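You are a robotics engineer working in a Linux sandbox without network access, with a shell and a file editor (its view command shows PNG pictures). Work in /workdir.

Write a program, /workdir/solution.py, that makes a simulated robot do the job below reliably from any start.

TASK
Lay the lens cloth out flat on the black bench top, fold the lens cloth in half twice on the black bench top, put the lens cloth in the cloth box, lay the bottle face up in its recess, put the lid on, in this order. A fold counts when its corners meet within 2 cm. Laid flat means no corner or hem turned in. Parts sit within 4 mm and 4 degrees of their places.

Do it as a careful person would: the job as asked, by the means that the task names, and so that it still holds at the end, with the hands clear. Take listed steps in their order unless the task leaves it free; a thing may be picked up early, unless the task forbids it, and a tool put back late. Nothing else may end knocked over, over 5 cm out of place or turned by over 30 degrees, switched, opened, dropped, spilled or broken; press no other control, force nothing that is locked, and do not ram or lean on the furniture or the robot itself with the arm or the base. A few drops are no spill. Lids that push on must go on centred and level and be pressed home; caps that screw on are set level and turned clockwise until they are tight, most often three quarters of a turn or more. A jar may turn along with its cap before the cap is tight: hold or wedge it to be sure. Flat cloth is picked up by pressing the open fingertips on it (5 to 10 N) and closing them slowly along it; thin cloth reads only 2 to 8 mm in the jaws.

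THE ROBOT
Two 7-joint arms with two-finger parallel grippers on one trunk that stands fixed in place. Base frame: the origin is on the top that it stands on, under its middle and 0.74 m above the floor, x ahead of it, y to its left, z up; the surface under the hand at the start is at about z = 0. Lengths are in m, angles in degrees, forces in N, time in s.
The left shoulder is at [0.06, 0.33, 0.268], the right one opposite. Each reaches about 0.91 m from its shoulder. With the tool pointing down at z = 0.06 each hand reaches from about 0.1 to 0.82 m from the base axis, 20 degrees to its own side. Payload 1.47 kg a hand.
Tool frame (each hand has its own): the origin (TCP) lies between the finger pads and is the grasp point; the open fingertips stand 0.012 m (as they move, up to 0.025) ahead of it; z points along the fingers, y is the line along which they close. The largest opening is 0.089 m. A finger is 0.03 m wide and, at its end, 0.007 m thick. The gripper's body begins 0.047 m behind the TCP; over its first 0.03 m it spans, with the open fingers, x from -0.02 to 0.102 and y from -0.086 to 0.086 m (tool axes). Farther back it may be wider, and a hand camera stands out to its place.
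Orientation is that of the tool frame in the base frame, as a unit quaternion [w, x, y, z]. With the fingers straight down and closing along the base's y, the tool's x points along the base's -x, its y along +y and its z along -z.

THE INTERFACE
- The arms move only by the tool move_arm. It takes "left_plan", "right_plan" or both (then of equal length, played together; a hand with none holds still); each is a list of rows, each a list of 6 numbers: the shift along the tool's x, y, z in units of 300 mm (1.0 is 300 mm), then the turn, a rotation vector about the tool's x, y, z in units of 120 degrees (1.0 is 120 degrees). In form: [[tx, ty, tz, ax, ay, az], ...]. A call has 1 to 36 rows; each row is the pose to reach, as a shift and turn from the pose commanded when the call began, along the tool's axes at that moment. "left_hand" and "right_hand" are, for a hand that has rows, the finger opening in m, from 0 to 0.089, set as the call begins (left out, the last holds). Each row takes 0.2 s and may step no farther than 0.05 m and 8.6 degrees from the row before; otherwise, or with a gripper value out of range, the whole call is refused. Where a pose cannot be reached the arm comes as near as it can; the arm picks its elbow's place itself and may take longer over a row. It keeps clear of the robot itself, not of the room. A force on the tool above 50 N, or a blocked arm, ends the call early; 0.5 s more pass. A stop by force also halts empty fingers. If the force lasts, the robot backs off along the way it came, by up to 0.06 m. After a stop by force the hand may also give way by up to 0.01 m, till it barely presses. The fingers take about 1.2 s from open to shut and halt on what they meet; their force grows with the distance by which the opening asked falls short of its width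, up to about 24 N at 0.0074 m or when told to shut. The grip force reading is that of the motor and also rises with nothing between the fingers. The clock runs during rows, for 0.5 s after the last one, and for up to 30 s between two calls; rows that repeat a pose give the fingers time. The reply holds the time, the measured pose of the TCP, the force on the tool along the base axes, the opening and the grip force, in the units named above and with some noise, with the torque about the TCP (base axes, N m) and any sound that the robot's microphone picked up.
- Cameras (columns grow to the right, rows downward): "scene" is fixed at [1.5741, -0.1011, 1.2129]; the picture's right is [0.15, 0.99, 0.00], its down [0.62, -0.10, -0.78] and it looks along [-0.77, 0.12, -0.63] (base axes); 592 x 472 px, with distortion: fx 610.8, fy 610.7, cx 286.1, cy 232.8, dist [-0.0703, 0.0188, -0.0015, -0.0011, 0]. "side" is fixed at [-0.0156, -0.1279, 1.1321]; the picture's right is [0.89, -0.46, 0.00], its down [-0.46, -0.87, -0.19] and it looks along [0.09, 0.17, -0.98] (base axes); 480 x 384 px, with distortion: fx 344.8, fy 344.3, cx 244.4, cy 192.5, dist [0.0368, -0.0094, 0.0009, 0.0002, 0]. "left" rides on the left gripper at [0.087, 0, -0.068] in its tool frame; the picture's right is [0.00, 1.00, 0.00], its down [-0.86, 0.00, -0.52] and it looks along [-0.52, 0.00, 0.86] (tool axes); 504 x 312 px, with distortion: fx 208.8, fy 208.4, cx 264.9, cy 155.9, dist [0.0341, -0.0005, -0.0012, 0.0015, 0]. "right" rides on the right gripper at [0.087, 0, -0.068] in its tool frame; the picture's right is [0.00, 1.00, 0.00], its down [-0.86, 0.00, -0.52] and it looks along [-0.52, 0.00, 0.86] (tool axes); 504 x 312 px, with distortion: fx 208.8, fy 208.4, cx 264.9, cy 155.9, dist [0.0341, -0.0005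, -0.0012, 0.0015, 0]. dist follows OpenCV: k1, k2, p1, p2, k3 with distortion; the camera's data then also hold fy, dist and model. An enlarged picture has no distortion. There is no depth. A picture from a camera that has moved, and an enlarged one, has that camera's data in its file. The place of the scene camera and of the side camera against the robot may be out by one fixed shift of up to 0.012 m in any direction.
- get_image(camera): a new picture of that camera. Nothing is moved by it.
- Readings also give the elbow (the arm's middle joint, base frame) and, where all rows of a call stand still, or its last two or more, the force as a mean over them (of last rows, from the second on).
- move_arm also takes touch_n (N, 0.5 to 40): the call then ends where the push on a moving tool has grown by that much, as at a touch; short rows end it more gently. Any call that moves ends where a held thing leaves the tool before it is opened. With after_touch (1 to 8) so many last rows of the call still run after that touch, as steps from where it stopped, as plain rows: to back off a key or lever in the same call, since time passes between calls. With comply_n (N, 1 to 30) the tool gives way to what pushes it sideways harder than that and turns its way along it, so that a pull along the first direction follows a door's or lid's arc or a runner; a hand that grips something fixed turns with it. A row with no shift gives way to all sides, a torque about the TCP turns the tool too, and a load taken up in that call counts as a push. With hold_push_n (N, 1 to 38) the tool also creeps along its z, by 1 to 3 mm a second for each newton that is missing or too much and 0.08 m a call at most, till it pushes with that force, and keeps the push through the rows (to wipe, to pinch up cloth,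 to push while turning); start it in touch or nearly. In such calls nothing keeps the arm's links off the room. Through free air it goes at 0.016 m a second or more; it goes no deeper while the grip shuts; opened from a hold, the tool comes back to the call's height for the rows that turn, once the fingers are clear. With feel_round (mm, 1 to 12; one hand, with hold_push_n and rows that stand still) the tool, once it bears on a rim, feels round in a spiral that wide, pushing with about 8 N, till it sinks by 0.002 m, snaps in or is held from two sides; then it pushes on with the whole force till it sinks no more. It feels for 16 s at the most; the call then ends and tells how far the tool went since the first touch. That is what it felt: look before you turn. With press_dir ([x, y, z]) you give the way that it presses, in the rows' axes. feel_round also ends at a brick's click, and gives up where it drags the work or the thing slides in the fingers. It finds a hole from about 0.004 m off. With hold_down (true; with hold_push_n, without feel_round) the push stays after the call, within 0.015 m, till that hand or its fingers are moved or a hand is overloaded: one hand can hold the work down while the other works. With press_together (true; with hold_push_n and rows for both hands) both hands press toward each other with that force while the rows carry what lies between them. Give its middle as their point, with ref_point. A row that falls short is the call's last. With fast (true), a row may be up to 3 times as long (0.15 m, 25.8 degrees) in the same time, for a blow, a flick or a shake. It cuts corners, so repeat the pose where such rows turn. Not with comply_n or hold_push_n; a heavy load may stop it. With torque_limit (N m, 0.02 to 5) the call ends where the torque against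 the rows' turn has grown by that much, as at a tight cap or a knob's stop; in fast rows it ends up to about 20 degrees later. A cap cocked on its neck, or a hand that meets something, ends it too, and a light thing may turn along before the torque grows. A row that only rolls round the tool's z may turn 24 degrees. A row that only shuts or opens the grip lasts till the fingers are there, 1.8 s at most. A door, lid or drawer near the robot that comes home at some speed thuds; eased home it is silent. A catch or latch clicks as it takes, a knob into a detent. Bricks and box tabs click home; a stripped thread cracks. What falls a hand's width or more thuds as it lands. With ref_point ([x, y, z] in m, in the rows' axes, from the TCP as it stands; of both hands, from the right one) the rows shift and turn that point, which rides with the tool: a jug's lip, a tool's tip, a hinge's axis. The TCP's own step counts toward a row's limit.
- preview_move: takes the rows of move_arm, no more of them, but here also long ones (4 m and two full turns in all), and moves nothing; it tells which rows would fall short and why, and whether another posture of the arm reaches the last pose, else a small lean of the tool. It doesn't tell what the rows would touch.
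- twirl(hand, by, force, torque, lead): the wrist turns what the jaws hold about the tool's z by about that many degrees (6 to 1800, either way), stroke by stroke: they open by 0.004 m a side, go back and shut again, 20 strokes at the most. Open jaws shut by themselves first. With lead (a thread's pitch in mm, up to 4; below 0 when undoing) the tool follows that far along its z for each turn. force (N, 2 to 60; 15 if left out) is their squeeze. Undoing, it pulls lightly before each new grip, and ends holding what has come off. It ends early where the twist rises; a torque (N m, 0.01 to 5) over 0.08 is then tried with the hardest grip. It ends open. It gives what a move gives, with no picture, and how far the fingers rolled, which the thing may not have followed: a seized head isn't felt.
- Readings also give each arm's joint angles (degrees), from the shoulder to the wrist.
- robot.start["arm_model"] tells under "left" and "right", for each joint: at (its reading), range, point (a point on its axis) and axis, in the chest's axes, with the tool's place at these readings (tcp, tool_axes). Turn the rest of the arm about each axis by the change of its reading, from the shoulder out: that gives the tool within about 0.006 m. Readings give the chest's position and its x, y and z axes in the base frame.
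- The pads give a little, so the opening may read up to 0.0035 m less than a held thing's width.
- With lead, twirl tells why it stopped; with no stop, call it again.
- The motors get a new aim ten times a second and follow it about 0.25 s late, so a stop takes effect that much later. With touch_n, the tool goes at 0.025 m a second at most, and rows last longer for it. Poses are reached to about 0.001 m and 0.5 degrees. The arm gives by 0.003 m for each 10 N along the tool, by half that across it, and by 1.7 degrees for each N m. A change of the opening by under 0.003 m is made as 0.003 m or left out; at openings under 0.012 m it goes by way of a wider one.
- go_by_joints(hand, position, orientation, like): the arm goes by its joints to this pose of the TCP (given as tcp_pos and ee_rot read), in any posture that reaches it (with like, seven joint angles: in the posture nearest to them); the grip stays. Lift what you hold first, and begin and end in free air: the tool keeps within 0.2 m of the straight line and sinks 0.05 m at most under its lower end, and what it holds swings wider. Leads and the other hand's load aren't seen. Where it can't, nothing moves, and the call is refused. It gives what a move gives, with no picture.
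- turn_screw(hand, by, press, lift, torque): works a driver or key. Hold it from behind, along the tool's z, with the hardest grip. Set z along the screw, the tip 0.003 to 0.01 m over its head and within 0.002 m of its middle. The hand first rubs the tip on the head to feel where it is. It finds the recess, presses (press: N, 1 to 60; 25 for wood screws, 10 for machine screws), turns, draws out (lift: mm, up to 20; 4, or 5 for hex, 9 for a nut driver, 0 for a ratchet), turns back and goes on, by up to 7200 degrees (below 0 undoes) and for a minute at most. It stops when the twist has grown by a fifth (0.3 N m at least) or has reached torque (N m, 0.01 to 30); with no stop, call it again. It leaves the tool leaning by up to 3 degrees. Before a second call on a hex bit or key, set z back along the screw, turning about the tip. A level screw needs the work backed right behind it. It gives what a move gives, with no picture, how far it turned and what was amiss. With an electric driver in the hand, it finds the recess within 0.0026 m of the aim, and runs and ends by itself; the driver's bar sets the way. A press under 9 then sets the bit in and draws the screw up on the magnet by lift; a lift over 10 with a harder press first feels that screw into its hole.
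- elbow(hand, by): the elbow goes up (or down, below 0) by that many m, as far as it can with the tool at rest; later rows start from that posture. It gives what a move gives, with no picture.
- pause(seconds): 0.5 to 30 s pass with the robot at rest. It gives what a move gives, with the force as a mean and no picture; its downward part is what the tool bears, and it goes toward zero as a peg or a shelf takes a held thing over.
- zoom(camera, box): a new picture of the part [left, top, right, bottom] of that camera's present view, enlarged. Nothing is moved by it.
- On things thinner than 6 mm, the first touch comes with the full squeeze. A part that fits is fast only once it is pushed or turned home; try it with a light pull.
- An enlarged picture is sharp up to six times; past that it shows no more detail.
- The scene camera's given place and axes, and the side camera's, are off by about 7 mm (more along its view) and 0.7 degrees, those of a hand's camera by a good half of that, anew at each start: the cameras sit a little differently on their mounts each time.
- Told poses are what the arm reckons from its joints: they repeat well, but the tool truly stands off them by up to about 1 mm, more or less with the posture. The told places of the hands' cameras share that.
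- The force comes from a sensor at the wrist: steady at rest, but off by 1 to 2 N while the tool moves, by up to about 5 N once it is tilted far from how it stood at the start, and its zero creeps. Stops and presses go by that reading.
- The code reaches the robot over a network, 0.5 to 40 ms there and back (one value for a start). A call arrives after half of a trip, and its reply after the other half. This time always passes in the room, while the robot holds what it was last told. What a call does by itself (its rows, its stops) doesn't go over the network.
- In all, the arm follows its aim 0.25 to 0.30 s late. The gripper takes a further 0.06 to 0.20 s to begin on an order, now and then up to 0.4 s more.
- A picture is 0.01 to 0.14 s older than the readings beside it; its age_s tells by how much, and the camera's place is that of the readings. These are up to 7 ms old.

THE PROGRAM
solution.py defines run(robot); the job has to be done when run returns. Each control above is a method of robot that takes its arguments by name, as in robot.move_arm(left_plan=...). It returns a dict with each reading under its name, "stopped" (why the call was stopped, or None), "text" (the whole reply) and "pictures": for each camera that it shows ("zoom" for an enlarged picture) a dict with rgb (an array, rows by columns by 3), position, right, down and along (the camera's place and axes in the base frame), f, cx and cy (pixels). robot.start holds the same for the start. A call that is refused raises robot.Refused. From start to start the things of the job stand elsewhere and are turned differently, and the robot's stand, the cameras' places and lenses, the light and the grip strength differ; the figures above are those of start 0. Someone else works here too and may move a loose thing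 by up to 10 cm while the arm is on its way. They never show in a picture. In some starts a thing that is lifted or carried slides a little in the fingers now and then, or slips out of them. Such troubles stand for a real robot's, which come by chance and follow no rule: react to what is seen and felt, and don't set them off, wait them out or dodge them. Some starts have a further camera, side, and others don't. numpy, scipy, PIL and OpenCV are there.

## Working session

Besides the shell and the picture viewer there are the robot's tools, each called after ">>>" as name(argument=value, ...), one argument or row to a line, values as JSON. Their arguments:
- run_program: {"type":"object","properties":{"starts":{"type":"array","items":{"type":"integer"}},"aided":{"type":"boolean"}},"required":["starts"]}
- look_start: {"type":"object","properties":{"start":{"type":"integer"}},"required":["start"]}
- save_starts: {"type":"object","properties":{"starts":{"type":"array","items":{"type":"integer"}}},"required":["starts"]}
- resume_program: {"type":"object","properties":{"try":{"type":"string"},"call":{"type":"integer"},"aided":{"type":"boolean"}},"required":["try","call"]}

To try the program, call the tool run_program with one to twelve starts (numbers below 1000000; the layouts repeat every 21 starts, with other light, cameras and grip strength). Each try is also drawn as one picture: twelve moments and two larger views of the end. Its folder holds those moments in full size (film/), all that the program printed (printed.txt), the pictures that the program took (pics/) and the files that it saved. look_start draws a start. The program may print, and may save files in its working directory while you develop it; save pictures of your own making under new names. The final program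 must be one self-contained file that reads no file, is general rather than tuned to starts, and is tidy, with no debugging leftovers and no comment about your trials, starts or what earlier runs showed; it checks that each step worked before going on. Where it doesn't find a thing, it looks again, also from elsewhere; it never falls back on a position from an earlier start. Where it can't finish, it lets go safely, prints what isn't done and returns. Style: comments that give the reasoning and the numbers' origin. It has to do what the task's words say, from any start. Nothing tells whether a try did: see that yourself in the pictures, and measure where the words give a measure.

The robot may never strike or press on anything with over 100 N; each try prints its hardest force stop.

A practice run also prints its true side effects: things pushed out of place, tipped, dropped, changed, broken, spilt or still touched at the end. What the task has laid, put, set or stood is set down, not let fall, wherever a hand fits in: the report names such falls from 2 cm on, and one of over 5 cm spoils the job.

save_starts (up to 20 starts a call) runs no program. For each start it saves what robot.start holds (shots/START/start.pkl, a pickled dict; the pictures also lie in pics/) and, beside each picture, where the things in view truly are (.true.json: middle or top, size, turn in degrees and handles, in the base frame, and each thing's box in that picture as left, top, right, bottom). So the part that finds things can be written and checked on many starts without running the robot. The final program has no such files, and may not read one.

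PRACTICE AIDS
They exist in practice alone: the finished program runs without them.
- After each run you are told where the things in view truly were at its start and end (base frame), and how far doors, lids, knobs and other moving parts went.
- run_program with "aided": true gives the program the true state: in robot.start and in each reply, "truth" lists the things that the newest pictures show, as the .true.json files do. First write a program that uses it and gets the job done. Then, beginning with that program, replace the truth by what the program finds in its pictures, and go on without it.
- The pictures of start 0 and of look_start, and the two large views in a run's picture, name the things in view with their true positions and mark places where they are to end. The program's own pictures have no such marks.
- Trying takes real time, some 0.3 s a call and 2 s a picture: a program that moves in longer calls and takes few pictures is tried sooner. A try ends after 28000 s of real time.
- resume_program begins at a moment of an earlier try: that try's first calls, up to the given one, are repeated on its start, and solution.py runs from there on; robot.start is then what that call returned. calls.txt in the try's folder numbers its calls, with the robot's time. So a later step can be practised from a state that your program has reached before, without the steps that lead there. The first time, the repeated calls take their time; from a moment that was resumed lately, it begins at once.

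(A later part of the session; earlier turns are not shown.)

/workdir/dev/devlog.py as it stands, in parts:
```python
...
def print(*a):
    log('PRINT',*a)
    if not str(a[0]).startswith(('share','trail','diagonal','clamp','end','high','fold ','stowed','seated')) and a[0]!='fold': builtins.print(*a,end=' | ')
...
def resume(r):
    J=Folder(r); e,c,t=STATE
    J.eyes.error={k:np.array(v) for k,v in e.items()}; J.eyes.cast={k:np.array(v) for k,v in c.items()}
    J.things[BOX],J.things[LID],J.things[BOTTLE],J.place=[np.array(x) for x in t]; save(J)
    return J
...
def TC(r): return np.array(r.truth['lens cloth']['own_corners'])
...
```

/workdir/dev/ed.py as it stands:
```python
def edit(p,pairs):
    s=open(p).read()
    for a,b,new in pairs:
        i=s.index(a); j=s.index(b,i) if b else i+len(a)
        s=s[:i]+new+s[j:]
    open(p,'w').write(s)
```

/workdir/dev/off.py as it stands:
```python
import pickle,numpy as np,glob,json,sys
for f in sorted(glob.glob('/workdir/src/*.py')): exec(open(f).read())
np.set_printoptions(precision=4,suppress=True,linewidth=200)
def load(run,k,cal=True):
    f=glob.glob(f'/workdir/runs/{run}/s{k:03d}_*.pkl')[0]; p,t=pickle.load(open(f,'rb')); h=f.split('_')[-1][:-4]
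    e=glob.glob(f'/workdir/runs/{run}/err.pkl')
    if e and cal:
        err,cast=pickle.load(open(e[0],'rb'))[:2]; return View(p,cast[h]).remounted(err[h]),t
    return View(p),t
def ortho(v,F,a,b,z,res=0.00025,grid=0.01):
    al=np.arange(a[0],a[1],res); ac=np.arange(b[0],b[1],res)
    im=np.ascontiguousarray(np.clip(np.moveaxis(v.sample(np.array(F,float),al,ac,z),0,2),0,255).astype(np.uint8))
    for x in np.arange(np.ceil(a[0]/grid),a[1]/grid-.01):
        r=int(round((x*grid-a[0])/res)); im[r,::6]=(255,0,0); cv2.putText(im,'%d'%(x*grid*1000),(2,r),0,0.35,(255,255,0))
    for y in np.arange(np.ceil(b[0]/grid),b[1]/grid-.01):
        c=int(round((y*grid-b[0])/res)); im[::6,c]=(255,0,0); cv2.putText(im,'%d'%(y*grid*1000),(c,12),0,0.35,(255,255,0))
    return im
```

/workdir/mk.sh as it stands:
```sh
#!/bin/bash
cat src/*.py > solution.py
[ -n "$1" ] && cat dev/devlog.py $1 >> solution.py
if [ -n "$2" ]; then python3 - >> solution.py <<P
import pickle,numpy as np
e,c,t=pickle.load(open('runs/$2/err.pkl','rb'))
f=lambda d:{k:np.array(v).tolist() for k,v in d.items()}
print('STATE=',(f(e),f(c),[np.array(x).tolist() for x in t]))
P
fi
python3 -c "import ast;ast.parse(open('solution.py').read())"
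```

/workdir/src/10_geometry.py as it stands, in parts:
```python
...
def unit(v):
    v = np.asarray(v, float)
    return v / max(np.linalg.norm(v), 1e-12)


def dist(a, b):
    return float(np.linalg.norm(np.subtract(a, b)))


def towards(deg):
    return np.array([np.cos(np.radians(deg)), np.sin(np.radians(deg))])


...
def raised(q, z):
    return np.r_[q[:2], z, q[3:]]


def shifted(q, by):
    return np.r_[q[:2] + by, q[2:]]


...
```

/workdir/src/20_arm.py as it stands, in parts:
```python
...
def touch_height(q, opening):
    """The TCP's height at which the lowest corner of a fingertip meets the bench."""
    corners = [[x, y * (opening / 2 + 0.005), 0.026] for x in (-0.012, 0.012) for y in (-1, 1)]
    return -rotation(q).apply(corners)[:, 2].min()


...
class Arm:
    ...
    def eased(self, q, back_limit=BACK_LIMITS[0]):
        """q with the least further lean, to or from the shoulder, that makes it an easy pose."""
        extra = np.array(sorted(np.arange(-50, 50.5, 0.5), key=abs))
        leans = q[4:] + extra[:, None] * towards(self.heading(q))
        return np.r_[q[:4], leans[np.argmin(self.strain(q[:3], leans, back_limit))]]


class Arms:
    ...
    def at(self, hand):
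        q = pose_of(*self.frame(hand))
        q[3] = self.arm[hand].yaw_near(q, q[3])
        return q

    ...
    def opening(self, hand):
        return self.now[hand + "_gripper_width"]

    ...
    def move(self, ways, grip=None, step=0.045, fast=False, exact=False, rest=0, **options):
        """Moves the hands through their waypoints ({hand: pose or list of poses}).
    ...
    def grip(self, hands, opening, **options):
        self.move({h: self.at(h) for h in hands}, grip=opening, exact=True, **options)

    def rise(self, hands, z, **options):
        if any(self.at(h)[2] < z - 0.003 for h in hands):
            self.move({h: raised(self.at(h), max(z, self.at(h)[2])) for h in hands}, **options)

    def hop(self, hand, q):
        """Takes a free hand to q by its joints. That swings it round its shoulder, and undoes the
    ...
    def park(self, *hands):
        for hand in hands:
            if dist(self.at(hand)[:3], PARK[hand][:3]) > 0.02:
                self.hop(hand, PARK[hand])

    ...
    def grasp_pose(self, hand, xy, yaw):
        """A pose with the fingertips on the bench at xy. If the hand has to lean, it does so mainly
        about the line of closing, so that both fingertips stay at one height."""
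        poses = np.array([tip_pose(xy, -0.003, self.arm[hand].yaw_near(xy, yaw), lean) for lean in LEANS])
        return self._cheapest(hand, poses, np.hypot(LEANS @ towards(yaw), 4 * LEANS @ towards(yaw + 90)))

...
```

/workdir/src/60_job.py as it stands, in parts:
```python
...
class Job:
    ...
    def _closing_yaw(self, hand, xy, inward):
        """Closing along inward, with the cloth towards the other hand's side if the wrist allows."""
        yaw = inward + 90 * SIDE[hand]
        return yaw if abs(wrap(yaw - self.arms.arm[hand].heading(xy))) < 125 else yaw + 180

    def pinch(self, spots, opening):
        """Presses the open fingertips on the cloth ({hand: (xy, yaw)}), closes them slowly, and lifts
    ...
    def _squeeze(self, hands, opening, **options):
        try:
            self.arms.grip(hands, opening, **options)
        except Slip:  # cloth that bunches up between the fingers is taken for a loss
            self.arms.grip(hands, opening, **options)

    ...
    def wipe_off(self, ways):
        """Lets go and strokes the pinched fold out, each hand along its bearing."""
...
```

```bash
cd /workdir && cat dev/t32.py dev/t33.py; python3 dev/t32.py 060 43 44 45 47 49 50 51 52 53 2>&1 | head -80
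```

```text
exec(open('/workdir/dev/off.py').read())
import re
for run in sys.argv[1:]:
    L=open(f'runs/{run}/log.txt').read().split('\n'); st=[int(l.split()[1]) for l in L if l.startswith('STATE')]
    for l in L:
        if l.startswith('BEGIN first_fold'):
            k=int(l.split()[2]); ks=[x for x in st if x>=k][:3]
            for i,kk in enumerate(ks):
                v,t=load(run,kk); c=np.array(t['lens cloth']['own_corners'])
                if i==0: o=sorted(range(4),key=lambda j:(c[j,0]<c[:,0].mean(),c[j,1]<c[:,1].mean())); ref=c[o].mean(axis=0)*[1,1,0]
                print(run,kk,'FL FR NL NR' if i==0 else '           ',((c[o]-(ref if i==0 else c[o[1]]*[1,1,0]))*1000).round().astype(int).tolist())
import re,sys,ast,numpy as np
# per own corner: P = pinched near it, S = splayed near it; then height at each look
for run in sys.argv[1:]:
    L=open(f'runs/{run}/log.txt').read().split('\n'); c=None; H=[[] for _ in range(4)]; act=''; marks=['']*4; head=[]
    for i,l in enumerate(L):
        if l.startswith('   cloth'): c=np.array(ast.literal_eval(l[9:l.index(']]')+2]))
        if l.startswith('BEGIN'): act=l.split()[1]
        if l.startswith('PRINT way'): way=l.split()[2]
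        if l.startswith('[#') and 'hold_push_n' in l and c is not None and ("_hand': 0.014" in l or "'hold_push_n': 5, " in l and "_hand': 0.05" in l):
            p=np.array([float(x) for x in re.findall(r'-?\d+\.\d*',L[i+1])[:2]]); d=np.linalg.norm(c[:,:2]-p,axis=1); k=d.argmin()
            if d[k]<0.05: marks[k]+=('P' if '0.014' in l else 'S')+'%d'%(d[k]*1000)
        if l.startswith('STATE'):
            op=float(l.split()[2])
            if op>0.75:
                head.append((act[:3]+(way if act=='spread' else '')).ljust(4))
                cells=[marks[k]+':'+('%d'%(c[k,2]*1000) if c[k,2]>0 else 'v') for k in range(4)]; w=max(max(map(len,cells)),len(head[-1]))
                head[-1]=head[-1].ljust(w)
                for k in range(4): H[k].append(cells[k].ljust(w))
                marks=['']*4
    print(run); print('  ',' '.join(head))
    for k in range(4): print(k,'',' '.join(H[k]))
Traceback (most recent call last):
  File "/workdir/dev/t32.py", line 4, in <module>
    L=open(f'runs/{run}/log.txt').read().split('\n'); st=[int(l.split()[1]) for l in L if l.startswith('STATE')]
      ~~~~^^^^^^^^^^^^^^^^^^^^^^^
FileNotFoundError: [Errno 2] No such file or directory: 'runs/060/log.txt'
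```

```bash
cd /workdir && cat dev/t30.py dev/t31.py dev/fake.py dev/off.py dev/crop.py; ls runs | tail -15; python3 -c "
import pickle
p,t=pickle.load(open(sorted(__import__('glob').glob('runs/060_start43/s*.pkl'))[-8],'rb'))
print(t['lens cloth'])"
```

```text
import re,sys
for s in sys.argv[2:]:
    print('==',s); out=[]
    for l in open(f'runs/{sys.argv[1]}_start{s}/log.txt'):
        if l.startswith('STATE'): out.append('\n#%s %s'%tuple(l.split()[1:3]))
        elif l.startswith('PRINT share'):
            v=re.findall(r'-?\d+\.?\d*',l); out.append('s%s str%d g%s e%s'%(v[0],float(v[1])*1e3,','.join(x.rstrip('.') for x in v[2:6]),','.join(x.rstrip('.') for x in v[6:])) if float(v[0])>0.75 else 's'+v[0])
        elif l.startswith('BEGIN'): out.append(l.split()[1])
        elif l.startswith('PRINT'): out.append(re.sub(r'\s+',' ',l[6:70]))
    print(' '.join(out))
exec(open('/workdir/dev/fake.py').read())
def state(run,k):
    v,t=load(run,k); e,c,th=pickle.load(open(f'runs/{run}/err.pkl','rb'))
    J=Folder(Fake(verbose=False)); J.park(); J.things[BOX],J.things[LID],J.things[BOTTLE],J.place=th
    return J,Outline(v),t
if __name__=='__main__':
  for a in sys.argv[1:]:
    run,k=a.split(':'); J,o,t=state(run,int(k)); f=o.fit(CLOTH,CLOTH); print(a,o.share,f.corners.round(3).tolist(),f.gaps)
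    for c,w in J.hems(o):
        A=J.arms; b=A.now; A.rehearsing=True
        try: J.spread(c,w); r='ok'
        except Trouble as e: r=where(e)
        A.now=b; A.rehearsing=False
        print('  ',w,int(wrap(bearing(c['left'].xy-c['right'].xy)-90)),c['left'].xy,c['right'].xy,r)
exec(open('/workdir/dev/off.py').read())
class Fake:
    class Refused(Exception): pass
    def __init__(s,start=5,verbose=True):
        s.start=pickle.load(open(f'/workdir/shots/{start}/start.pkl','rb')); s.v=verbose
        ch=np.array(s.start['chest position']); s.arm={h:Arm(h,s.start['arm_model'][h],ch) for h in HANDS}
        s.j={h:np.array(s.start[h+'_joint angles'],float) for h in HANDS}; s.w={h:0.089 for h in HANDS}
    def reply(s):
        r=dict(stopped=None,text='')
        for h in HANDS:
            p,R=s.arm[h].forward(s.j[h])[:2]; x,y,z,w=Rot.from_matrix(R).as_quat()
            r.update({h+'_tcp_pos':p,h+'_ee_rot':[w,x,y,z],h+'_joint angles':s.j[h],h+'_gripper_width':max(s.w[h],0.002),h+'_grip_force':20*(s.w[h]<0.003),h+'_mean force':[0,0,0],h+'_force':[0,0,0]})
        return r
    def get_image(s,camera): return s.start
    def go_by_joints(s,hand,like,**k): s.j[hand]=np.array(like); return s.reply()
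    def elbow(s,hand,by):
        arm=s.arm[hand]; j=s.j[hand]; p,R=arm.forward(j)[:2]; q=pose_of(p,Rot.from_matrix(R))
        for _ in range(60):
            tcp,rot,pts,ax=arm.forward(j); n=np.linalg.svd(np.vstack([np.cross(ax,tcp-pts).T,ax.T]))[2][-1]
            c=[arm.follow(j+d*n,q) for d in (-3,3)]; z=[arm.forward(x)[2][3][2] for x in c]
            if max(z)<=pts[3][2]: break
            j=c[int(np.argmax(z))]
        s.j[hand]=j; return s.reply()
    def move_arm(s,**k):
        for h in HANDS:
            if h+'_plan' in k:
                p,R=s.arm[h].forward(s.j[h])[:2]; R=Rot.from_matrix(R)
                for row in k[h+'_plan']:
                    q=pose_of(p+R.apply(np.array(row[:3])*0.3),R*Rot.from_rotvec(np.array(row[3:])*120,degrees=True)); s.j[h]=s.arm[h].follow(s.j[h],q)
                s.w[h]=k.get(h+'_hand',s.w[h])
                if s.v and len(k[h+'_plan'])>3: print('  ',h,q.round(2),s.j[h].round().astype(int),'room %.3f'%s.arm[h].room(s.j[h]))
        return s.reply()
def job(yb,verbose=False):
    J=Job(Fake(verbose=verbose)); J.park(); J.things.update({BOX:np.array([0.305,yb+0.35,0])})
    J.place=np.array([0.3425,min(0.04,yb+0.35-0.3025)])
    def take(hand,tip,bites=None):
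        A=J.arms; yaw=J._closing_yaw(hand,tip.xy,tip.inward); A.hop(hand,A.view_pose(hand,tip.xy,0.21,[yaw]))
        xy=tip.xy+0.016*towards(tip.inward); J.pinch({hand:(xy,yaw)},0.04); print('   take',hand,A.at(hand).round(2)); return tip
    J.take=take
    return J

def layout(s):
    T={}
    for f in glob.glob(f'/workdir/shots/{s}/pics/*.true.json'):
        for t in json.load(open(f))['things']:
            if 'centre' in t: T[t['name']]=t
    l=T['box lid']; b=T['cleaner bottle']
    return T['cloth box']['centre'][1]-0.35,np.r_[l['centre'][:2],l['yaw']+90],np.r_[b['centre'][:2],b['yaw']]
def where(t):
    import traceback; return str(t)+' '+str([(f.name,f.lineno) for f in traceback.extract_tb(t.__traceback__)][1:4])
def why(A,h,j):
    arm=A.arm[h]; b=arm.balls(j)
    d=dict(wall=(b[:,0]-WALL_X-b[:,3]),pole=np.hypot(b[:,0],b[:,1])-POLE_RADIUS-b[:,3])
    o={k:(round(v.min(),3),int(v.argmin())) for k,v in d.items()}; o['col']=round(gap_between(b[:4],b[-7:]),3); o['cam']=round(b[-1,2]-b[-1,3],3); o['all']=round(A.room(h,j),3); o['gap']=round(A.gap({h:j}),3)
    return {k:(tuple(map(float,v)) if isinstance(v,tuple) else float(v)) for k,v in o.items()}
import pickle,numpy as np,glob,json,sys
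for f in sorted(glob.glob('/workdir/src/*.py')): exec(open(f).read())
np.set_printoptions(precision=4,suppress=True,linewidth=200)
def load(run,k,cal=True):
    f=glob.glob(f'/workdir/runs/{run}/s{k:03d}_*.pkl')[0]; p,t=pickle.load(open(f,'rb')); h=f.split('_')[-1][:-4]
    e=glob.glob(f'/workdir/runs/{run}/err.pkl')
    if e and cal:
        err,cast=pickle.load(open(e[0],'rb'))[:2]; return View(p,cast[h]).remounted(err[h]),t
    return View(p),t
def ortho(v,F,a,b,z,res=0.00025,grid=0.01):
    al=np.arange(a[0],a[1],res); ac=np.arange(b[0],b[1],res)
    im=np.ascontiguousarray(np.clip(np.moveaxis(v.sample(np.array(F,float),al,ac,z),0,2),0,255).astype(np.uint8))
    for x in np.arange(np.ceil(a[0]/grid),a[1]/grid-.01):
        r=int(round((x*grid-a[0])/res)); im[r,::6]=(255,0,0); cv2.putText(im,'%d'%(x*grid*1000),(2,r),0,0.35,(255,255,0))
    for y in np.arange(np.ceil(b[0]/grid),b[1]/grid-.01):
        c=int(round((y*grid-b[0])/res)); im[::6,c]=(255,0,0); cv2.putText(im,'%d'%(y*grid*1000),(c,12),0,0.35,(255,255,0))
    return im
exec(open('/workdir/dev/off.py').read())
ims=[]
for a in sys.argv[1:]:
    run,k=a.split(':'); v,t=load(run,int(k)); o=Outline(v); c=np.array(t['lens cloth']['own_corners'])
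    al=np.arange(0.56,0.14,-0.001)+0; ac=np.arange(0.21,-0.21,-0.001)
    im=np.ascontiguousarray(np.clip(np.moveaxis(v.sample(np.array([0,o.middle[1],0.]),al,ac,0.002),0,2),0,255).astype(np.uint8))
    g=im.astype(float); m=np.median(g[is_yellow(*np.moveaxis(g,2,0))],axis=0); y=is_yellow(*np.moveaxis(g,2,0)); im[y]=np.clip(m+(g[y]-m)*3,0,255)
    for x in c: cv2.circle(im,(int((0.21-x[1]+o.middle[1])*1000),int((0.56-x[0])*1000)),2,(255,0,0),-1); cv2.putText(im,'%d'%(x[2]*1000),(int((0.21-x[1]+o.middle[1])*1000)+5,int((0.56-x[0])*1000)),0,0.4,(255,255,255))
    cv2.putText(im,a[4:],(2,12),0,0.45,(255,0,0)); ims.append(cv2.resize(im,(380,380)))
while len(ims)%4: ims.append(ims[0]*0)
cv2.imwrite('/tmp/a.png',np.vstack([np.hstack(ims[i:i+4]) for i in range(0,len(ims),4)])[:,:,::-1])
057_start2
058_start2
059_start2
060_start42
060_start43
060_start44
060_start45
060_start46
060_start47
060_start48
060_start49
060_start50
060_start51
060_start52
060_start53
{'name': 'lens cloth', 'centre': [0.335, 0.394, 0.009], 'corners': [[0.244, 0.327, 0.02], [0.397, 0.305, 0.005], [0.42, 0.458, 0.006], [0.266, 0.481, 0.009]], 'top_z': 0.029, 'own_corners': [[0.422, 0.452, 0.011], [0.418, 0.451, 0.012], [0.42, 0.458, 0.006], [0.424, 0.451, 0.005]], 'lies_open': 0.26}
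```

```bash
cd /workdir && python3 dev/t32.py 060_start{43,44,45,47,49,50,51,52,53}; python3 dev/t33.py 060_start{43,44,45,47,49,50,51,52,53}
```

```text
060_start43 355 FL FR NL NR [[157, 152, 1], [151, -158, 1], [-155, 154, 1], [-155, -149, 1]]
060_start43 376             [[-1, 5, 2], [0, 0, 1], [-310, 2, 13], [-308, -4, 10]]
060_start43 409             [[-1, -1, 10], [0, 0, 8], [0, -5, 1], [2, -8, 1]]
060_start44 209 FL FR NL NR [[155, 154, 4], [156, -154, 1], [-156, 155, 1], [-156, -156, 1]]
060_start44 230             [[-1, 1, 10], [0, 0, 8], [-313, -9, 4], [-311, -5, 4]]
060_start44 263             [[-2, 1, 14], [0, 0, 13], [-1, -3, 2], [-4, 0, 3]]
060_start45 578 FL FR NL NR [[141, 172, 2], [161, -131, 20], [-161, 130, 19], [-143, -171, 1]]
060_start45 599             [[19, 23, 5], [0, 0, 1], [-286, 10, 21], [-299, 15, 7]]
060_start47 170 FL FR NL NR [[151, 144, 1], [156, -158, 10], [-153, 164, 2], [-154, -150, 1]]
060_start47 191             [[-12, 4, 1], [0, 0, 1], [-323, 7, 5], [-315, 4, 3]]
060_start47 224             [[-13, 5, 3], [0, 0, 1], [-6, 1, 1], [-13, 2, 2]]
060_start49 271 FL FR NL NR [[117, 179, 1], [178, -126, 10], [-185, 117, 11], [-109, -170, 1]]
060_start49 292             [[-4, 6, 3], [0, 0, 1], [-314, 1, 17], [-311, -3, 9]]
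060_start49 325             [[-7, 5, 9], [0, 0, 3], [-3, 2, 1], [-6, -2, 3]]
060_start50 201 FL FR NL NR [[161, 150, 1], [144, -154, 9], [-144, 158, 1], [-159, -154, 1]]
060_start50 222             [[12, 14, 1], [0, 0, 10], [-297, 17, 3], [-302, 10, 2]]
060_start50 263             [[4, 10, -19], [0, 0, -14], [-301, 14, 3], [-306, 7, 2]]
060_start51 338 FL FR NL NR [[158, 147, 2], [145, -152, 11], [-154, 154, 6], [-151, -148, 18]]
060_start51 359             [[4, 8, 13], [0, 0, 7], [-309, 9, 10], [-294, -11, 1]]
060_start51 392             [[-2, 5, 15], [0, 0, 11], [-2, 9, 1], [-16, -11, 6]]
060_start52 219 FL FR NL NR [[151, 152, 17], [158, -158, 1], [-159, 154, 1], [-151, -148, 17]]
060_start52 240             [[-11, 1, 20], [0, 0, 2], [-321, 7, 7], [-314, 3, 1]]
060_start52 277             [[-2, -17, 24], [0, 0, 7], [22, -215, 4], [73, -228, 13]]
060_start52 541 FL FR NL NR [[141, 149, 18], [156, -143, 1], [-161, 149, 1], [-136, -154, 15]]
060_start52 562             [[-7, 1, 18], [0, 0, 6], [-312, 4, 8], [-303, -7, 1]]
060_start53 223 FL FR NL NR [[143, 170, 1], [168, -138, 1], [-168, 138, 4], [-143, -170, 6]]
060_start53 244             [[3, 6, 22], [0, 0, 16], [-307, 10, 8], [-312, 6, 1]]
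060_start53 277             [[2, 4, 14], [0, 0, 11], [-3, -1, 1], [1, -1, 5]]
060_start43
   spr1     smo   dra  smo   dra  dra   smo   smo   dra  spr-1 smo  dra 
0  P29P35:8 :8    :9   :8    :12  :2    :2    :2    :2   :v    :v   :1  
1  :1       S9:1  :1   S19:1 :1   P20:4 :7    :7    :7   :v    :v   :1  
2  P18:1    S17:1 :1   :1    :1   P19:1 S28:1 :1    :1   P17:1 :1   :1  
3  P18:v    :v    :1   :1    :1   :1    :1    S20:1 :1   P17:1 S8:1 :1  
060_start44
   spr-1    smo   dra 
0  P39P17:1 :1    :1  
1  :v       :v    :1  
2  P22P21:v :v    :4  
3  P14P16:1 S12:1 :1  
060_start45
   spr-1                         smo   dra  dra  smo  
0  P18P16P37P19P17P18S13S17P15:1 S13:1 :1   :1   :1   
1  :v                            :v    :18  :18  S8:20
2  P31P18P18P13P17P14S13:v       :v    :2   :3   :2   
3  S5S14P17:21                   S4:19 :19  :19  :19  
060_start47
   spr1        
0  P6:2        
1  P12:1       
2  P18P23P18:10
3  P46:1       
060_start49
   spr1            smo   dra  dra  dra  dra 
0  P18P24P15P18:11 :10   :10  :10  :9   :10 
1  P18:1           S18:1 :1   :1   :1   :1  
2  P13P18:12       :12   :11  :11  :11  :11 
3  :1              S4:1  :1   :1   :1   :1  
060_start50
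   spr1        smo   dra  spr1              smo 
0  P36P17P22:1 S14:v :1   P17:1             :1  
1  P16:1       S10:4 :9   P18P12P3P17:3     S8:2
2  P19:1       :1    :1   P18P19P20S19S26:4 :3  
3  :1          :1    :1   :1                S2:1
060_start51
   spr1         smo  
0  P26P14:1     S9:11
1  P25P18:2     :2   
2  P18:6        :6   
3  P20P20S11:12 S5:18
060_start52
   spr-1       dra  smo   spr-1     smo   dra  smo    dra  spr1  
0  P7:v        :1   :1    P15:1     S12:1 :1   :1     :1   :1    
1  P17P15:17   :16  :17   P19:v     :v    :19  S9:11  :11  P17:18
2  P15P21P17:2 :1   S18:1 :v        :v    :1   :1     :1   P19:1 
3  P18:v       :20  S8:17 P15P14:18 S3:6  :6   S10:14 :10  :15   
060_start53
   spr1     smo   dra  dra 
0  P16:6    :6    :6   :6  
1  P11:1    S23:v :1   :1  
2  P22P16:1 S20:2 :1   :1  
3  :4       :4    :4   :4  
```

```bash
cd /workdir && grep -n -B7 -A3 "above 50\|50 N" runs/060_start44/log.txt runs/060_start48/log.txt | cut -c1-230 | head -70; grep -h -A2 "'touch_n': 2}" runs/060_start4[3-9]/log.txt | grep -v "^--" | grep -E "^     (left|right)" | awk '{$1=$1};1' | cut -c1-110 | head -30
```

```text
runs/060_start44/log.txt-224-     right [ 0.42  -0.451  0.26  -0.    -0.115 -0.344] F [0.6, 0.2, -0.3] w 0.0888 0.0 j [-16, -18, -2, 130, 0, 68, -18]
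runs/060_start44/log.txt-225-[#101 170s real 339] go_by_joints {}
runs/060_start44/log.txt-226-     left [  0.329   0.14    0.121 -47.797  -0.093  -0.21 ] F [-0.1, 0.0, 0.0] w 0.0399 0.1 j [35, -17, 0, 154, 0, 43, -12]
runs/060_start44/log.txt-227-[#102 173s real 342] move_arm {'left_plan': 7, 'left_hand': 0.0}
runs/060_start44/log.txt-228-     left [  0.327   0.139   0.045 -47.797   0.151   0.058] F [-0.3, 0.0, 0.1] w 0.0 21.9 j [35, -4, 0, 157, 0, 26, -12]
runs/060_start44/log.txt-229-[#103 175s real 345] move_arm {'left_plan': 1, 'touch_n': 2}
runs/060_start44/log.txt-230-     left [  0.329   0.14    0.025 -47.797   0.256   0.012] F [0.2, -0.3, 1.0] w 0.0 0.1 j [34, 0, 0, 157, 0, 22, -13]
runs/060_start44/log.txt:231:   !! ['stopped in row 1 (left hand): the force on the tool passed its limit at 50 N (the readings are from after the stop); the commanded pose is now the measured one']
runs/060_start44/log.txt:232:PRINT laying the cloth flat: stopped in row 1 (left hand): the force on the tool passed its limit at 50 N (the readings are from after the stop); the commanded pose is now the measured one
runs/060_start44/log.txt-233-[#104 176s real 347] move_arm {'left_plan': 1, 'left_hand': 0.03}
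runs/060_start44/log.txt-234-     left [  0.329   0.14    0.025 -47.902   0.151   0.058] F [-0.9, -0.5, 2.0] w 0.0297 0.0 j [34, 0, 0, 157, 0, 22, -13]
runs/060_start44/log.txt-235-[#105 178s real 349] move_arm {'left_plan': 6}
--
runs/060_start48/log.txt-1089-     right [  0.191  -0.13    0.025 -49.798  -0.     -0.   ] F [0.9, 0.4, 0.4] w 0.0698 0.1 j [43, -16, 17, 175, 13, 21, 97]
runs/060_start48/log.txt-1090-[#472 762s real 1331] move_arm {'right_plan': 1}
runs/060_start48/log.txt-1091-     right [  0.191  -0.131   0.06  -49.798  -0.048  -0.104] F [0.9, 0.4, 0.1] w 0.0698 0.0 j [44, -28, 16, 174, 14, 33, 97]
runs/060_start48/log.txt-1092-[#473 764s real 1332] move_arm {'right_plan': 6, 'right_hand': 0.0}
runs/060_start48/log.txt-1093-     right [  0.18   -0.14    0.047 -50.055   0.201   0.159] F [0.9, 0.4, 0.3] w 0.0 23.1 j [46, -28, 17, 177, 15, 30, 97]
runs/060_start48/log.txt-1094-[#474 766s real 1334] move_arm {'right_plan': 1, 'touch_n': 2}
runs/060_start48/log.txt-1095-     right [  0.18   -0.139   0.026 -49.951  -0.104   0.048] F [0.6, -0.4, 2.7] w 0.0 22.7 j [45, -20, 18, 177, 16, 22, 97]
runs/060_start48/log.txt:1096:   !! ['stopped in row 1 (right hand): the force on the tool passed its limit at 50 N (the readings are from after the stop); the commanded pose is now the measured one']
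runs/060_start48/log.txt:1097:PRINT laying the cloth flat: stopped in row 1 (right hand): the force on the tool passed its limit at 50 N (the readings are from after the stop); the commanded pose is now the measured one
runs/060_start48/log.txt-1098-[#475 767s real 1337] move_arm {'right_plan': 1, 'right_hand': 0.03}
runs/060_start48/log.txt-1099-     right [  0.181  -0.138   0.026 -49.951  -0.104   0.048] F [1.3, 0.7, 2.8] w 0.0296 0.1 j [45, -20, 18, 177, 16, 22, 97]
runs/060_start48/log.txt-1100-[#476 769s real 1339] move_arm {'right_plan': 6}
left [ 0.233 0.21 0.026 44.093 3.1 -3.074] F [-0.4, -0.1, 3.0] w 0.0 23.1 j [26, -21, 13, 177, 8, 28, 74]
left [ 0.224 0.22 0.026 43.773 6.117 -3.228] F [-0.4, -0.1, 2.2] w 0.0 18.9 j [25, -22, 11, 177, 9, 31, 70]
right [ 0.234 -0.055 0.026 -44.305 -0.086 -0.212] F [-0.4, 0.7, 1.0] w 0.0 23.1 j [42, 0, 15, 158, 0, 21, 101]
right [ 0.223 -0.066 0.026 -43.794 0.319 -0.128] F [-0.7, 0.3, 1.6] w 0.0 22.6 j [41, -3, 17, 161, 3, 21, 99]
right [ 0.251 0.07 0.02 0. -0. 0.115] F [0.0, 0.6, 0.3] w 0.07 0.1 j [50, 17, 12, 134, -8, 28, 70]
right [ 0.212 0.196 0.026 46.563 0.407 -0.075] F [0.1, 0.2, 0.7] w 0.0 18.7 j [71, 31, 2, 110, -1, 38, 28]
right [ 0.201 0.206 0.026 46.773 0.119 0.301] F [0.3, 0.6, 1.1] w 0.0 21.2 j [72, 32, 3, 108, -2, 39, 30]
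left [ 0.358 -0.021 0.026 97.628 -0.228 24.277] F [-0.1, -0.4, 0.9] w 0.0704 0.1 j [31, 16, 18, 139, 60, 12, 8
right [ 0.349 0.047 0.021 0.115 -0.229 -0.229] F [0.2, 0.0, 1.7] w 0.07 0.8 j [44, 21, 7, 127, -5, 30, 56]
right [ 0.198 -0.083 0.026 -41.367 -0. -0. ] F [0.2, -0.1, 2.6] w 0.0 20.7 j [45, -8, 17, 166, 6, 20, 97]
right [ 0.188 -0.095 0.026 -41.474 -0.214 0.081] F [0.1, 0.0, 2.3] w 0.0 22.6 j [45, -11, 18, 169, 9, 20, 96]
right [ 0.438 -0.082 0.026 45.178 0.026 -0.362] F [-0.3, 0.3, 1.0] w 0.0 22.5 j [34, 17, -1, 132, 1, 29, -13]
right [ 0.45 -0.092 0.026 45.39 -0.044 0.106] F [-0.2, 0.4, 1.6] w 0.0 22.4 j [32, 18, -1, 131, 0, 30, -14]
right [ 0.426 0.045 0.02 -175.872 0.102 0.348] F [0.0, -0.2, 0.1] w 0.07 0.5 j [42, 28, 3, 115, -2, 36, -136]
right [ 0.303 -0.088 0.026 -43.582 -0.043 -0.106] F [0.5, 0.3, 2.0] w 0.0 23.0 j [32, 2, 12, 155, -1, 22, 89]
right [ 0.292 -0.099 0.026 -43.582 0.149 0.064] F [0.0, -0.5, 2.4] w 0.0 22.4 j [32, 0, 12, 158, 0, 22, 88]
right [ 0.307 0.016 0.02 0. -0.115 0.115] F [0.0, 0.1, 1.2] w 0.07 0.2 j [45, 15, 8, 138, -5, 26, 58]
right [ 0.458 -0.1 0.023 0.229 -0.229 -0.23 ] F [0.5, 0.1, 1.6] w 0.0601 0.2 j [28, 19, 1, 131, -1, 29, 30]
left [ 0.329 0.14 0.025 -47.797 0.256 0.012] F [0.2, -0.3, 1.0] w 0.0 0.1 j [34, 0, 0, 157, 0, 22, -13]
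left [ 0.306 0.172 0.026 42.922 -0.19 0.171] F [0.2, 0.2, 1.7] w 0.0 22.4 j [20, -6, 13, 165, 4, 20, 72]
left [ 0.296 0.182 0.026 42.709 -0.042 0.107] F [0.2, -0.1, 2.0] w 0.0 15.0 j [20, -8, 12, 167, 5, 20, 70]
right [ 0.311 0.06 0.021 0.115 -0. -0. ] F [0.2, 0.5, 0.3] w 0.0699 0.2 j [46, 20, 10, 129, -7, 30, 62]
right [ 0.458 -0.096 0.024 0. -0. -0. ] F [0.7, 0.2, 0.8] w 0.0597 0.0 j [27, 19, 2, 130, -1, 30, 31]
left [ 0.207 -0.015 0.027 -113.001 -0.126 0.191] F [0.1, 0.4, 1.4] w 0.0 20.9 j [66, 6, 0, 148, 0, 24, -46]
left [ 0.193 -0.01 0.026 -113.001 0.128 0.222] F [-0.2, 0.7, 1.0] w 0.0 22.7 j [66, 5, 2, 150, 0, 23, -44]
right [ 0.367 -0.291 0.045 -11.136 0.125 0.103] F [-0.4, -0.5, -0.4] w 0.0024 28.0 j [4, -7, 3, 161, 0, 26, 17
right [ 0.365 -0.307 0.034 -11.478 -0. -0. ] F [-0.3, -0.6, 0.8] w 0.0019 28.2 j [2, -5, 1, 162, 0, 23, 15]
left [ 0.442 -0.072 0.026 -51.439 -0.409 -0.057] F [0.2, 0.2, 0.6] w 0.0 22.7 j [45, 32, 1, 108, -1, 39, -3]
left [ 0.454 -0.063 0.026 -51.542 0.05 0.103] F [-0.1, 0.3, 0.6] w 0.0 20.3 j [43, 32, 2, 107, -1, 39, -5]
right [ 0.428 -0.291 0.028 46.051 0.106 0.045] F [0.0, -0.3, 1.5] w 0.0101 27.6 j [10, 5, -4, 149, 0, 24, -40]
```

```bash
cd /workdir && ls -t dev/*.py | head -20; for f in $(ls -t dev/*.py | grep -v "t[0-9]*\.py\|full\|devlog\|crop\|fake\|off\|ed.py" | head -4); do echo "## $f"; cat $f; done
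```

```text
dev/t33.py
dev/t32.py
dev/t31.py
dev/t30.py
dev/full.py
dev/devlog.py
dev/t15.py
dev/ed.py
dev/t29.py
dev/t28.py
dev/t27.py
dev/t26.py
dev/c4.py
dev/crop.py
dev/t25.py
dev/c3.py
dev/c2.py
dev/c1.py
dev/t24.py
dev/t23.py
## dev/c4.py
def T(r,tag,p=(0.35,0,0.03)): side(r,np.array(p),0.2); stack(r,tag)
def spread2(J,r,var):
    A=J.arms; A.park('left'); o=J.see_cloth('right'); F=o.fit(CLOTH,CLOTH); stack(r,'flat'); print((F.gaps*1e3).round())
    far=sorted(F.corners,key=lambda c:-c[0])[:2]; K=dict(zip(HANDS,sorted(far,key=lambda c:-c[1])))
    J.park(); yaws={}
    for h in HANDS:
        turn,bite,opening,lean=var[h]; inward=bearing(F.frame[:2]-K[h]); xy=K[h]+bite*towards(inward)
        yaw=inward+180 if turn==90 else J._closing_yaw(h,xy,inward)+turn*SIDE[h]
        A.hop(h,raised(A.grasp_pose(h,xy,yaw),0.12)); ok=J.pinch({h:(xy,yaw)},opening); print(h,ok,A.opening(h))
        yaws[h]=A.at(h)[3]+wrap(-SIDE[h]*135-inward)
    x,y=J.place
    def pair(half, ahead=0.05, z=0.345, out=0):
        lean = np.clip((0.06 - ahead) * 700 * z, 0, 42)
        if out: return {h: tip_pose((x + ahead, y + half * SIDE[h]), z-TIPS_DOWN+0.00015*var[h][3], yaws[h], var[h][3]*towards(30*SIDE[h]) if var[h][3] else (lean,0)) for h in HANDS}
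        return {h: pose((x + ahead, y + half * SIDE[h]), z, yaws[h], (lean, 0)) for h in HANDS}
    A.move({h:[raised(A.at(h),0.09),pair(0.12,0.08,0.2)[h],pair(0.115)[h]] for h in HANDS})
    half=J.stretch(pair,0.115,0.155); print('half',half)
    def go(*stops,**k): A.move({h:[pair(half,*s)[h] for s in stops] for h in HANDS},**k)
    go((-0.175, 0.335), step=0.025, rest=4)
    go((-0.15, 0.305), (-0.02,0.17,1),(0.10, 0.05,1), (0.125, 0.032,1), step=0.035)
    A.grip(HANDS,0.06); A.rise(HANDS,0.12)
def main(r):
    J=resume(r); A=J.arms
    for var in VARS: spread2(J,r,var)
    A.park('left'); o=J.see_cloth('right'); F=o.fit(CLOTH,CLOTH); stack(r,'flat'); print((F.gaps*1e3).round())
VARS=[dict(left=(90,0.022,0.05,0),right=(90,0.022,0.05,0)),dict(left=(90,0.018,0.05,0),right=(90,0.03,0.05,0)),dict(left=(90,0.022,0.05,40),right=(90,0.022,0.05,40))]
## dev/c3.py
def T(r,tag,p=(0.35,0,0.03)): side(r,np.array(p),0.2); stack(r,tag)
def main(r):
    J=resume(r); A=J.arms; E=J.eyes
    A.park('right'); T(r,'start'); c=TC(r)[3]
    o=0.022; by=BENCH_FRONT+o-c[0]-0.006
    J.slide('left',np.array([0.42,0.033]),np.array([by,0])); T(r,'out'); c=TC(r)[3]
    q=pose((BENCH_FRONT+0.012,c[1]-0.008),0.07,90)
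    A.move({'left':[raised(q,0.12),q]},grip=0.0,rest=4); A.move({'left':raised(q,0.005)},step=0.01); T(r,'down',(0.52,c[1],0))
    A.move({'left':[shifted(raised(q,0.005),[0.025,0]),shifted(raised(q,0.12),[0.025,0])]}); T(r,'up',(0.52,c[1],0))
    J.slide('left',np.array([0.28,0.033]),np.array([-by,0])); T(r,'back')
    A.park('left'); frame=J.see_cloth('right').fit(CLOTH,CLOTH)[0]
    arms=A; line = wrap(frame[2], 90)
    spots = {h: (frame[:2] + (HALF - 0.02) * SIDE[h] * towards(line), line) for h in HANDS}
    J.park()
    for h in ("right", "left"): arms.hop(h, raised(arms.grasp_pose(h, *spots[h]), 0.12))
    J.pinch(spots, 0.04)
    half = dist(arms.at("left")[:2], arms.at("right")[:2]) / 2
    def pair(along, z): return {h: pose((BENCH_FRONT - 0.012 - HALF + half * SIDE[h], J.lane - along), z) for h in HANDS}
    def go(*course,**k): arms.move({h: [pair(along, z)[h] for along, z in course] for h in HANDS}, step=0.025,**k)
    H=HALF
    for name,start,course in (('std',-H/2-0.05,[(-H/2-0.015,H-0.01),(H/2-0.075,0.05),(H/2-0.015,0.034)]),
                        ('drag',-H/2-0.09,[(-H/2-0.055,H-0.01),(H/2-0.105,0.05),(H/2-0.015,0.034)]),
                        ('flat',-H/2-0.09,[(-H/2-0.05,H),(H/2-0.08,0.09),(H/2-0.015,0.034)])):
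        arms.rise(HANDS, HALF + 0.04, step=0.02); go((start,H+0.03),rest=3); T(r,'hang')
        go(*course); T(r,name)
    arms.grip(HANDS, 0.014); T(r,'open')
    arms.move({h:[shifted(raised(arms.at(h),0.045),[0,-0.01]),shifted(raised(arms.at(h),0.12),[0,-0.01])] for h in HANDS}); T(r,'free')
## dev/c2.py
def main(r):
    J=resume(r); A=J.arms; E=J.eyes
    A.park('left'); f=J.see_cloth('right').fit(CLOTH,CLOTH)[0]; print(f)
    r0=A.rise
    def rise(h,z,**k):
        r0(h,z,**k)
        if z>0.18: A.grip(HANDS,0.,rest=5); side(r,np.array([0.35,0.03,0.1]),0.22); stack(r,'hang'); print(A.opening('left'),A.opening('right'))
    A.rise=rise
    J.first_fold(f+[0,0.004,0]); A.rise=r0
    J.see_fold(CLOTH); stack(r,'f1'); A.park('right')
    c=TC(r)
    for k in (3,0):
        for yaw,lean in ((-90,0),(90,0),(90,30)):
            q=pose(c[k][:2],0,yaw,(0,lean)); rot=rotation(q); ray=rot.apply([-np.sin(np.radians(25)),0,np.cos(np.radians(25))])
            q[:3]=np.r_[c[k][:2],0]-ray*0.17-rot.apply(CAMERA)
            try:
                A.hop('left',q); A.grip(['left'],0.089); E.snap('left',np.r_[c[k][:2],0],0.05)
            except Trouble as t: print(t)
## dev/c1.py
def main(r):
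    J=resume(r); A=J.arms; E=J.eyes; h='left'; A.park('right')
    def look(tag):
        c=TC(r)[3] if 'lens cloth' in r.truth else np.array([0.484,0.183,0])
        E.look(h,c[:2],0.17,0.06,45); stack(r,tag); return TC(r)[3][:2]
    c=look('start'); inw=-135
    xy=c+0.008*towards(inw)
    J.press(h,A.grasp_pose(h,xy,inw+90),0.0,15); A.grip([h],0.0,rest=15,hold_push_n=15); A.rise([h],0.1)
    c=look('press tip')
    xy=c+0.025*towards(inw)
    J.press(h,A.grasp_pose(h,xy,inw+90),0.0,15); A.grip([h],0.0,rest=15,hold_push_n=15); A.rise([h],0.1)
    c=look('press 25')
    # ironing with the other hand holding
    J.press('right',A.grasp_pose('right',c+0.2*towards(inw),0),0.05,10)
    xy=c+0.06*towards(inw)
    J.press(h,A.grasp_pose(h,xy,inw+90),0.0,3); A.move({h:shifted(A.at(h),-0.075*towards(inw))},step=0.006,exact=True,hold_push_n=3); A.rise([h],0.1)
    A.rise(['right'],0.1); A.park('right')
    c=look('iron')
```

```bash
cd /workdir && cat > dev/c5.py <<'E'
def soft(J,h,q,opening,force):
    A=J.arms; z=touch_height(q,opening)
    if dist(A.at(h)[:2],q[:2])>0.05: A.hop(h,A.arm[h].eased(raised(q,0.12)))
    A.move({h:[raised(q,0.06),raised(q,z+0.02)]},grip=opening,rest=3)
    A.move({h:raised(q,z+0.005)},exact=True,step=0.01)
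    A.move({h:raised(q,z-0.004)},exact=True,step=0.0015,touch_n=2)
    A.grip([h],opening,rest=1,hold_push_n=force)
def main(r):
    J=resume(r); A=J.arms; E=J.eyes; h='left'; A.park('right'); inw=-135
    c0=np.array([0.484,0.183])
    def look(tag):
        E.look(h,c0,0.17,0.06,45); c=TC(r); print(tag,'#%d'%r.n,(c[3]*1000).round(),'| ')
        u=unit(c[1][:2]-c[3][:2]); hh=min(c[3,2]-0.001,0.0219)
        return c[3][:2]-u*(0.022-np.sqrt(0.022**2-hh**2))
    def knead(c,depth,seq,force=5):
        xy=c+depth*towards(inw); q=A.grasp_pose(h,xy,J._closing_yaw(h,xy,inw))
        soft(J,h,q,seq[0],force)
        for o in seq[1:]:
            J._squeeze([h],o,hold_push_n=force); print('w%.1f'%(A.opening(h)*1e3))
        A.rise([h],0.1)
    def curl(c):
        xy=c+0.014*towards(inw); J.pinch({h:(xy,J._closing_yaw(h,xy,inw))},0.04); print('pinch w%.1f'%(A.opening(h)*1e3))
        A.move({h:raised(shifted(A.at(h),-0.012*towards(inw)),0.032)}); J.wipe_off({h:inw+180})
    c=look('start')
    for seq in ((0.012,0.038,0.02,0.05),(0.012,0.038,0.012,0.05),(0.012,0.038,0.0,0.05)):
        knead(c,0.023,seq); c=look('knead%d'%(seq[2]*1e3))
    for i in range(4):
        curl(c); c=look('curl')
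        knead(c,0.023,(0.012,0.038,0.012,0.05)); c=look('knead12')
E
./mk.sh dev/c5.py 052_start21
```

```text
(no output)
```

>>> resume_program(
  try="052_start21",
  call=215,
  aided=true,
)

```text
start 21: the program ran to its end; ended at 528 s after 95 calls; force stops 0; side effects: none; picture: runs/061_start21/film.png
truly, at the start (base frame, m): lens cloth middle [0.198, 0.12, 0.018], its own corners [[0.213, 0.042, 0.001], [0.172, 0.126, 0.001], [0.149, 0.259, 0.001], [0.158, 0.145, 0.028]], 19% lying open; black bench top top [0.165, 0.13, 0.0], turned 90.0 degrees; cloth box top [0.343, 0.48, 0.004], turned 90.0 degrees; cleaner bottle middle [0.095, -0.173, 0.014], turned 38.0 degrees; box lid middle [0.348, -0.169, 0.019], turned 165.0 degrees; cloth box middle [0.305, 0.48, 0.025], turned 90.0 degrees
truly, at the end (base frame, m): lens cloth middle [0.394, 0.086, -0.001], its own corners [[0.237, 0.243, 0.008], [0.241, -0.069, 0.001], [0.531, -0.068, -0.035], [0.528, 0.229, -0.022]], 92% lying open; black bench top top [0.165, 0.13, 0.0], turned 90.0 degrees; cloth box top [0.343, 0.482, 0.004], turned 90.0 degrees; cleaner bottle middle [0.095, -0.173, 0.014], turned 38.0 degrees; box lid middle [0.385, -0.347, 0.019], turned 91.0 degrees; cloth box middle [0.305, 0.481, 0.025], turned 90.0 degrees; red tape gun middle [0.302, -0.743, 0.029], turned -175.0 degrees
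start #6 [484. 183.  16.] |  | w37.5 | w20.0 | w50.5 | knead20 #17 [484. 183.  16.] |  | w37.5 | w10.5 | w50.5 | knead12 #28 [492. 187.   2.] |  | w38.0 | w2.7 | w49.5 | knead0 #39 [494. 188.   2.] |  | pinch w2.5 | curl #53 [504. 201.   2.] |  | w38.0 | w11.5 | w50.0 | knead12 #66 [524. 214.   5.] |  | pinch w2.7 | curl #82 [528. 232. -19.] |  | w38.0 | w12.5 | w50.5 | knead12 #95 [528. 229. -22.] |  | solution.py:1872: RuntimeWarning: invalid value encountered in sqrt
  return c[3][:2]-u*(0.022-np.sqrt(0.022**2-hh**2))
EXC ValueError('Found zero norm quaternions in `quat`.')
```

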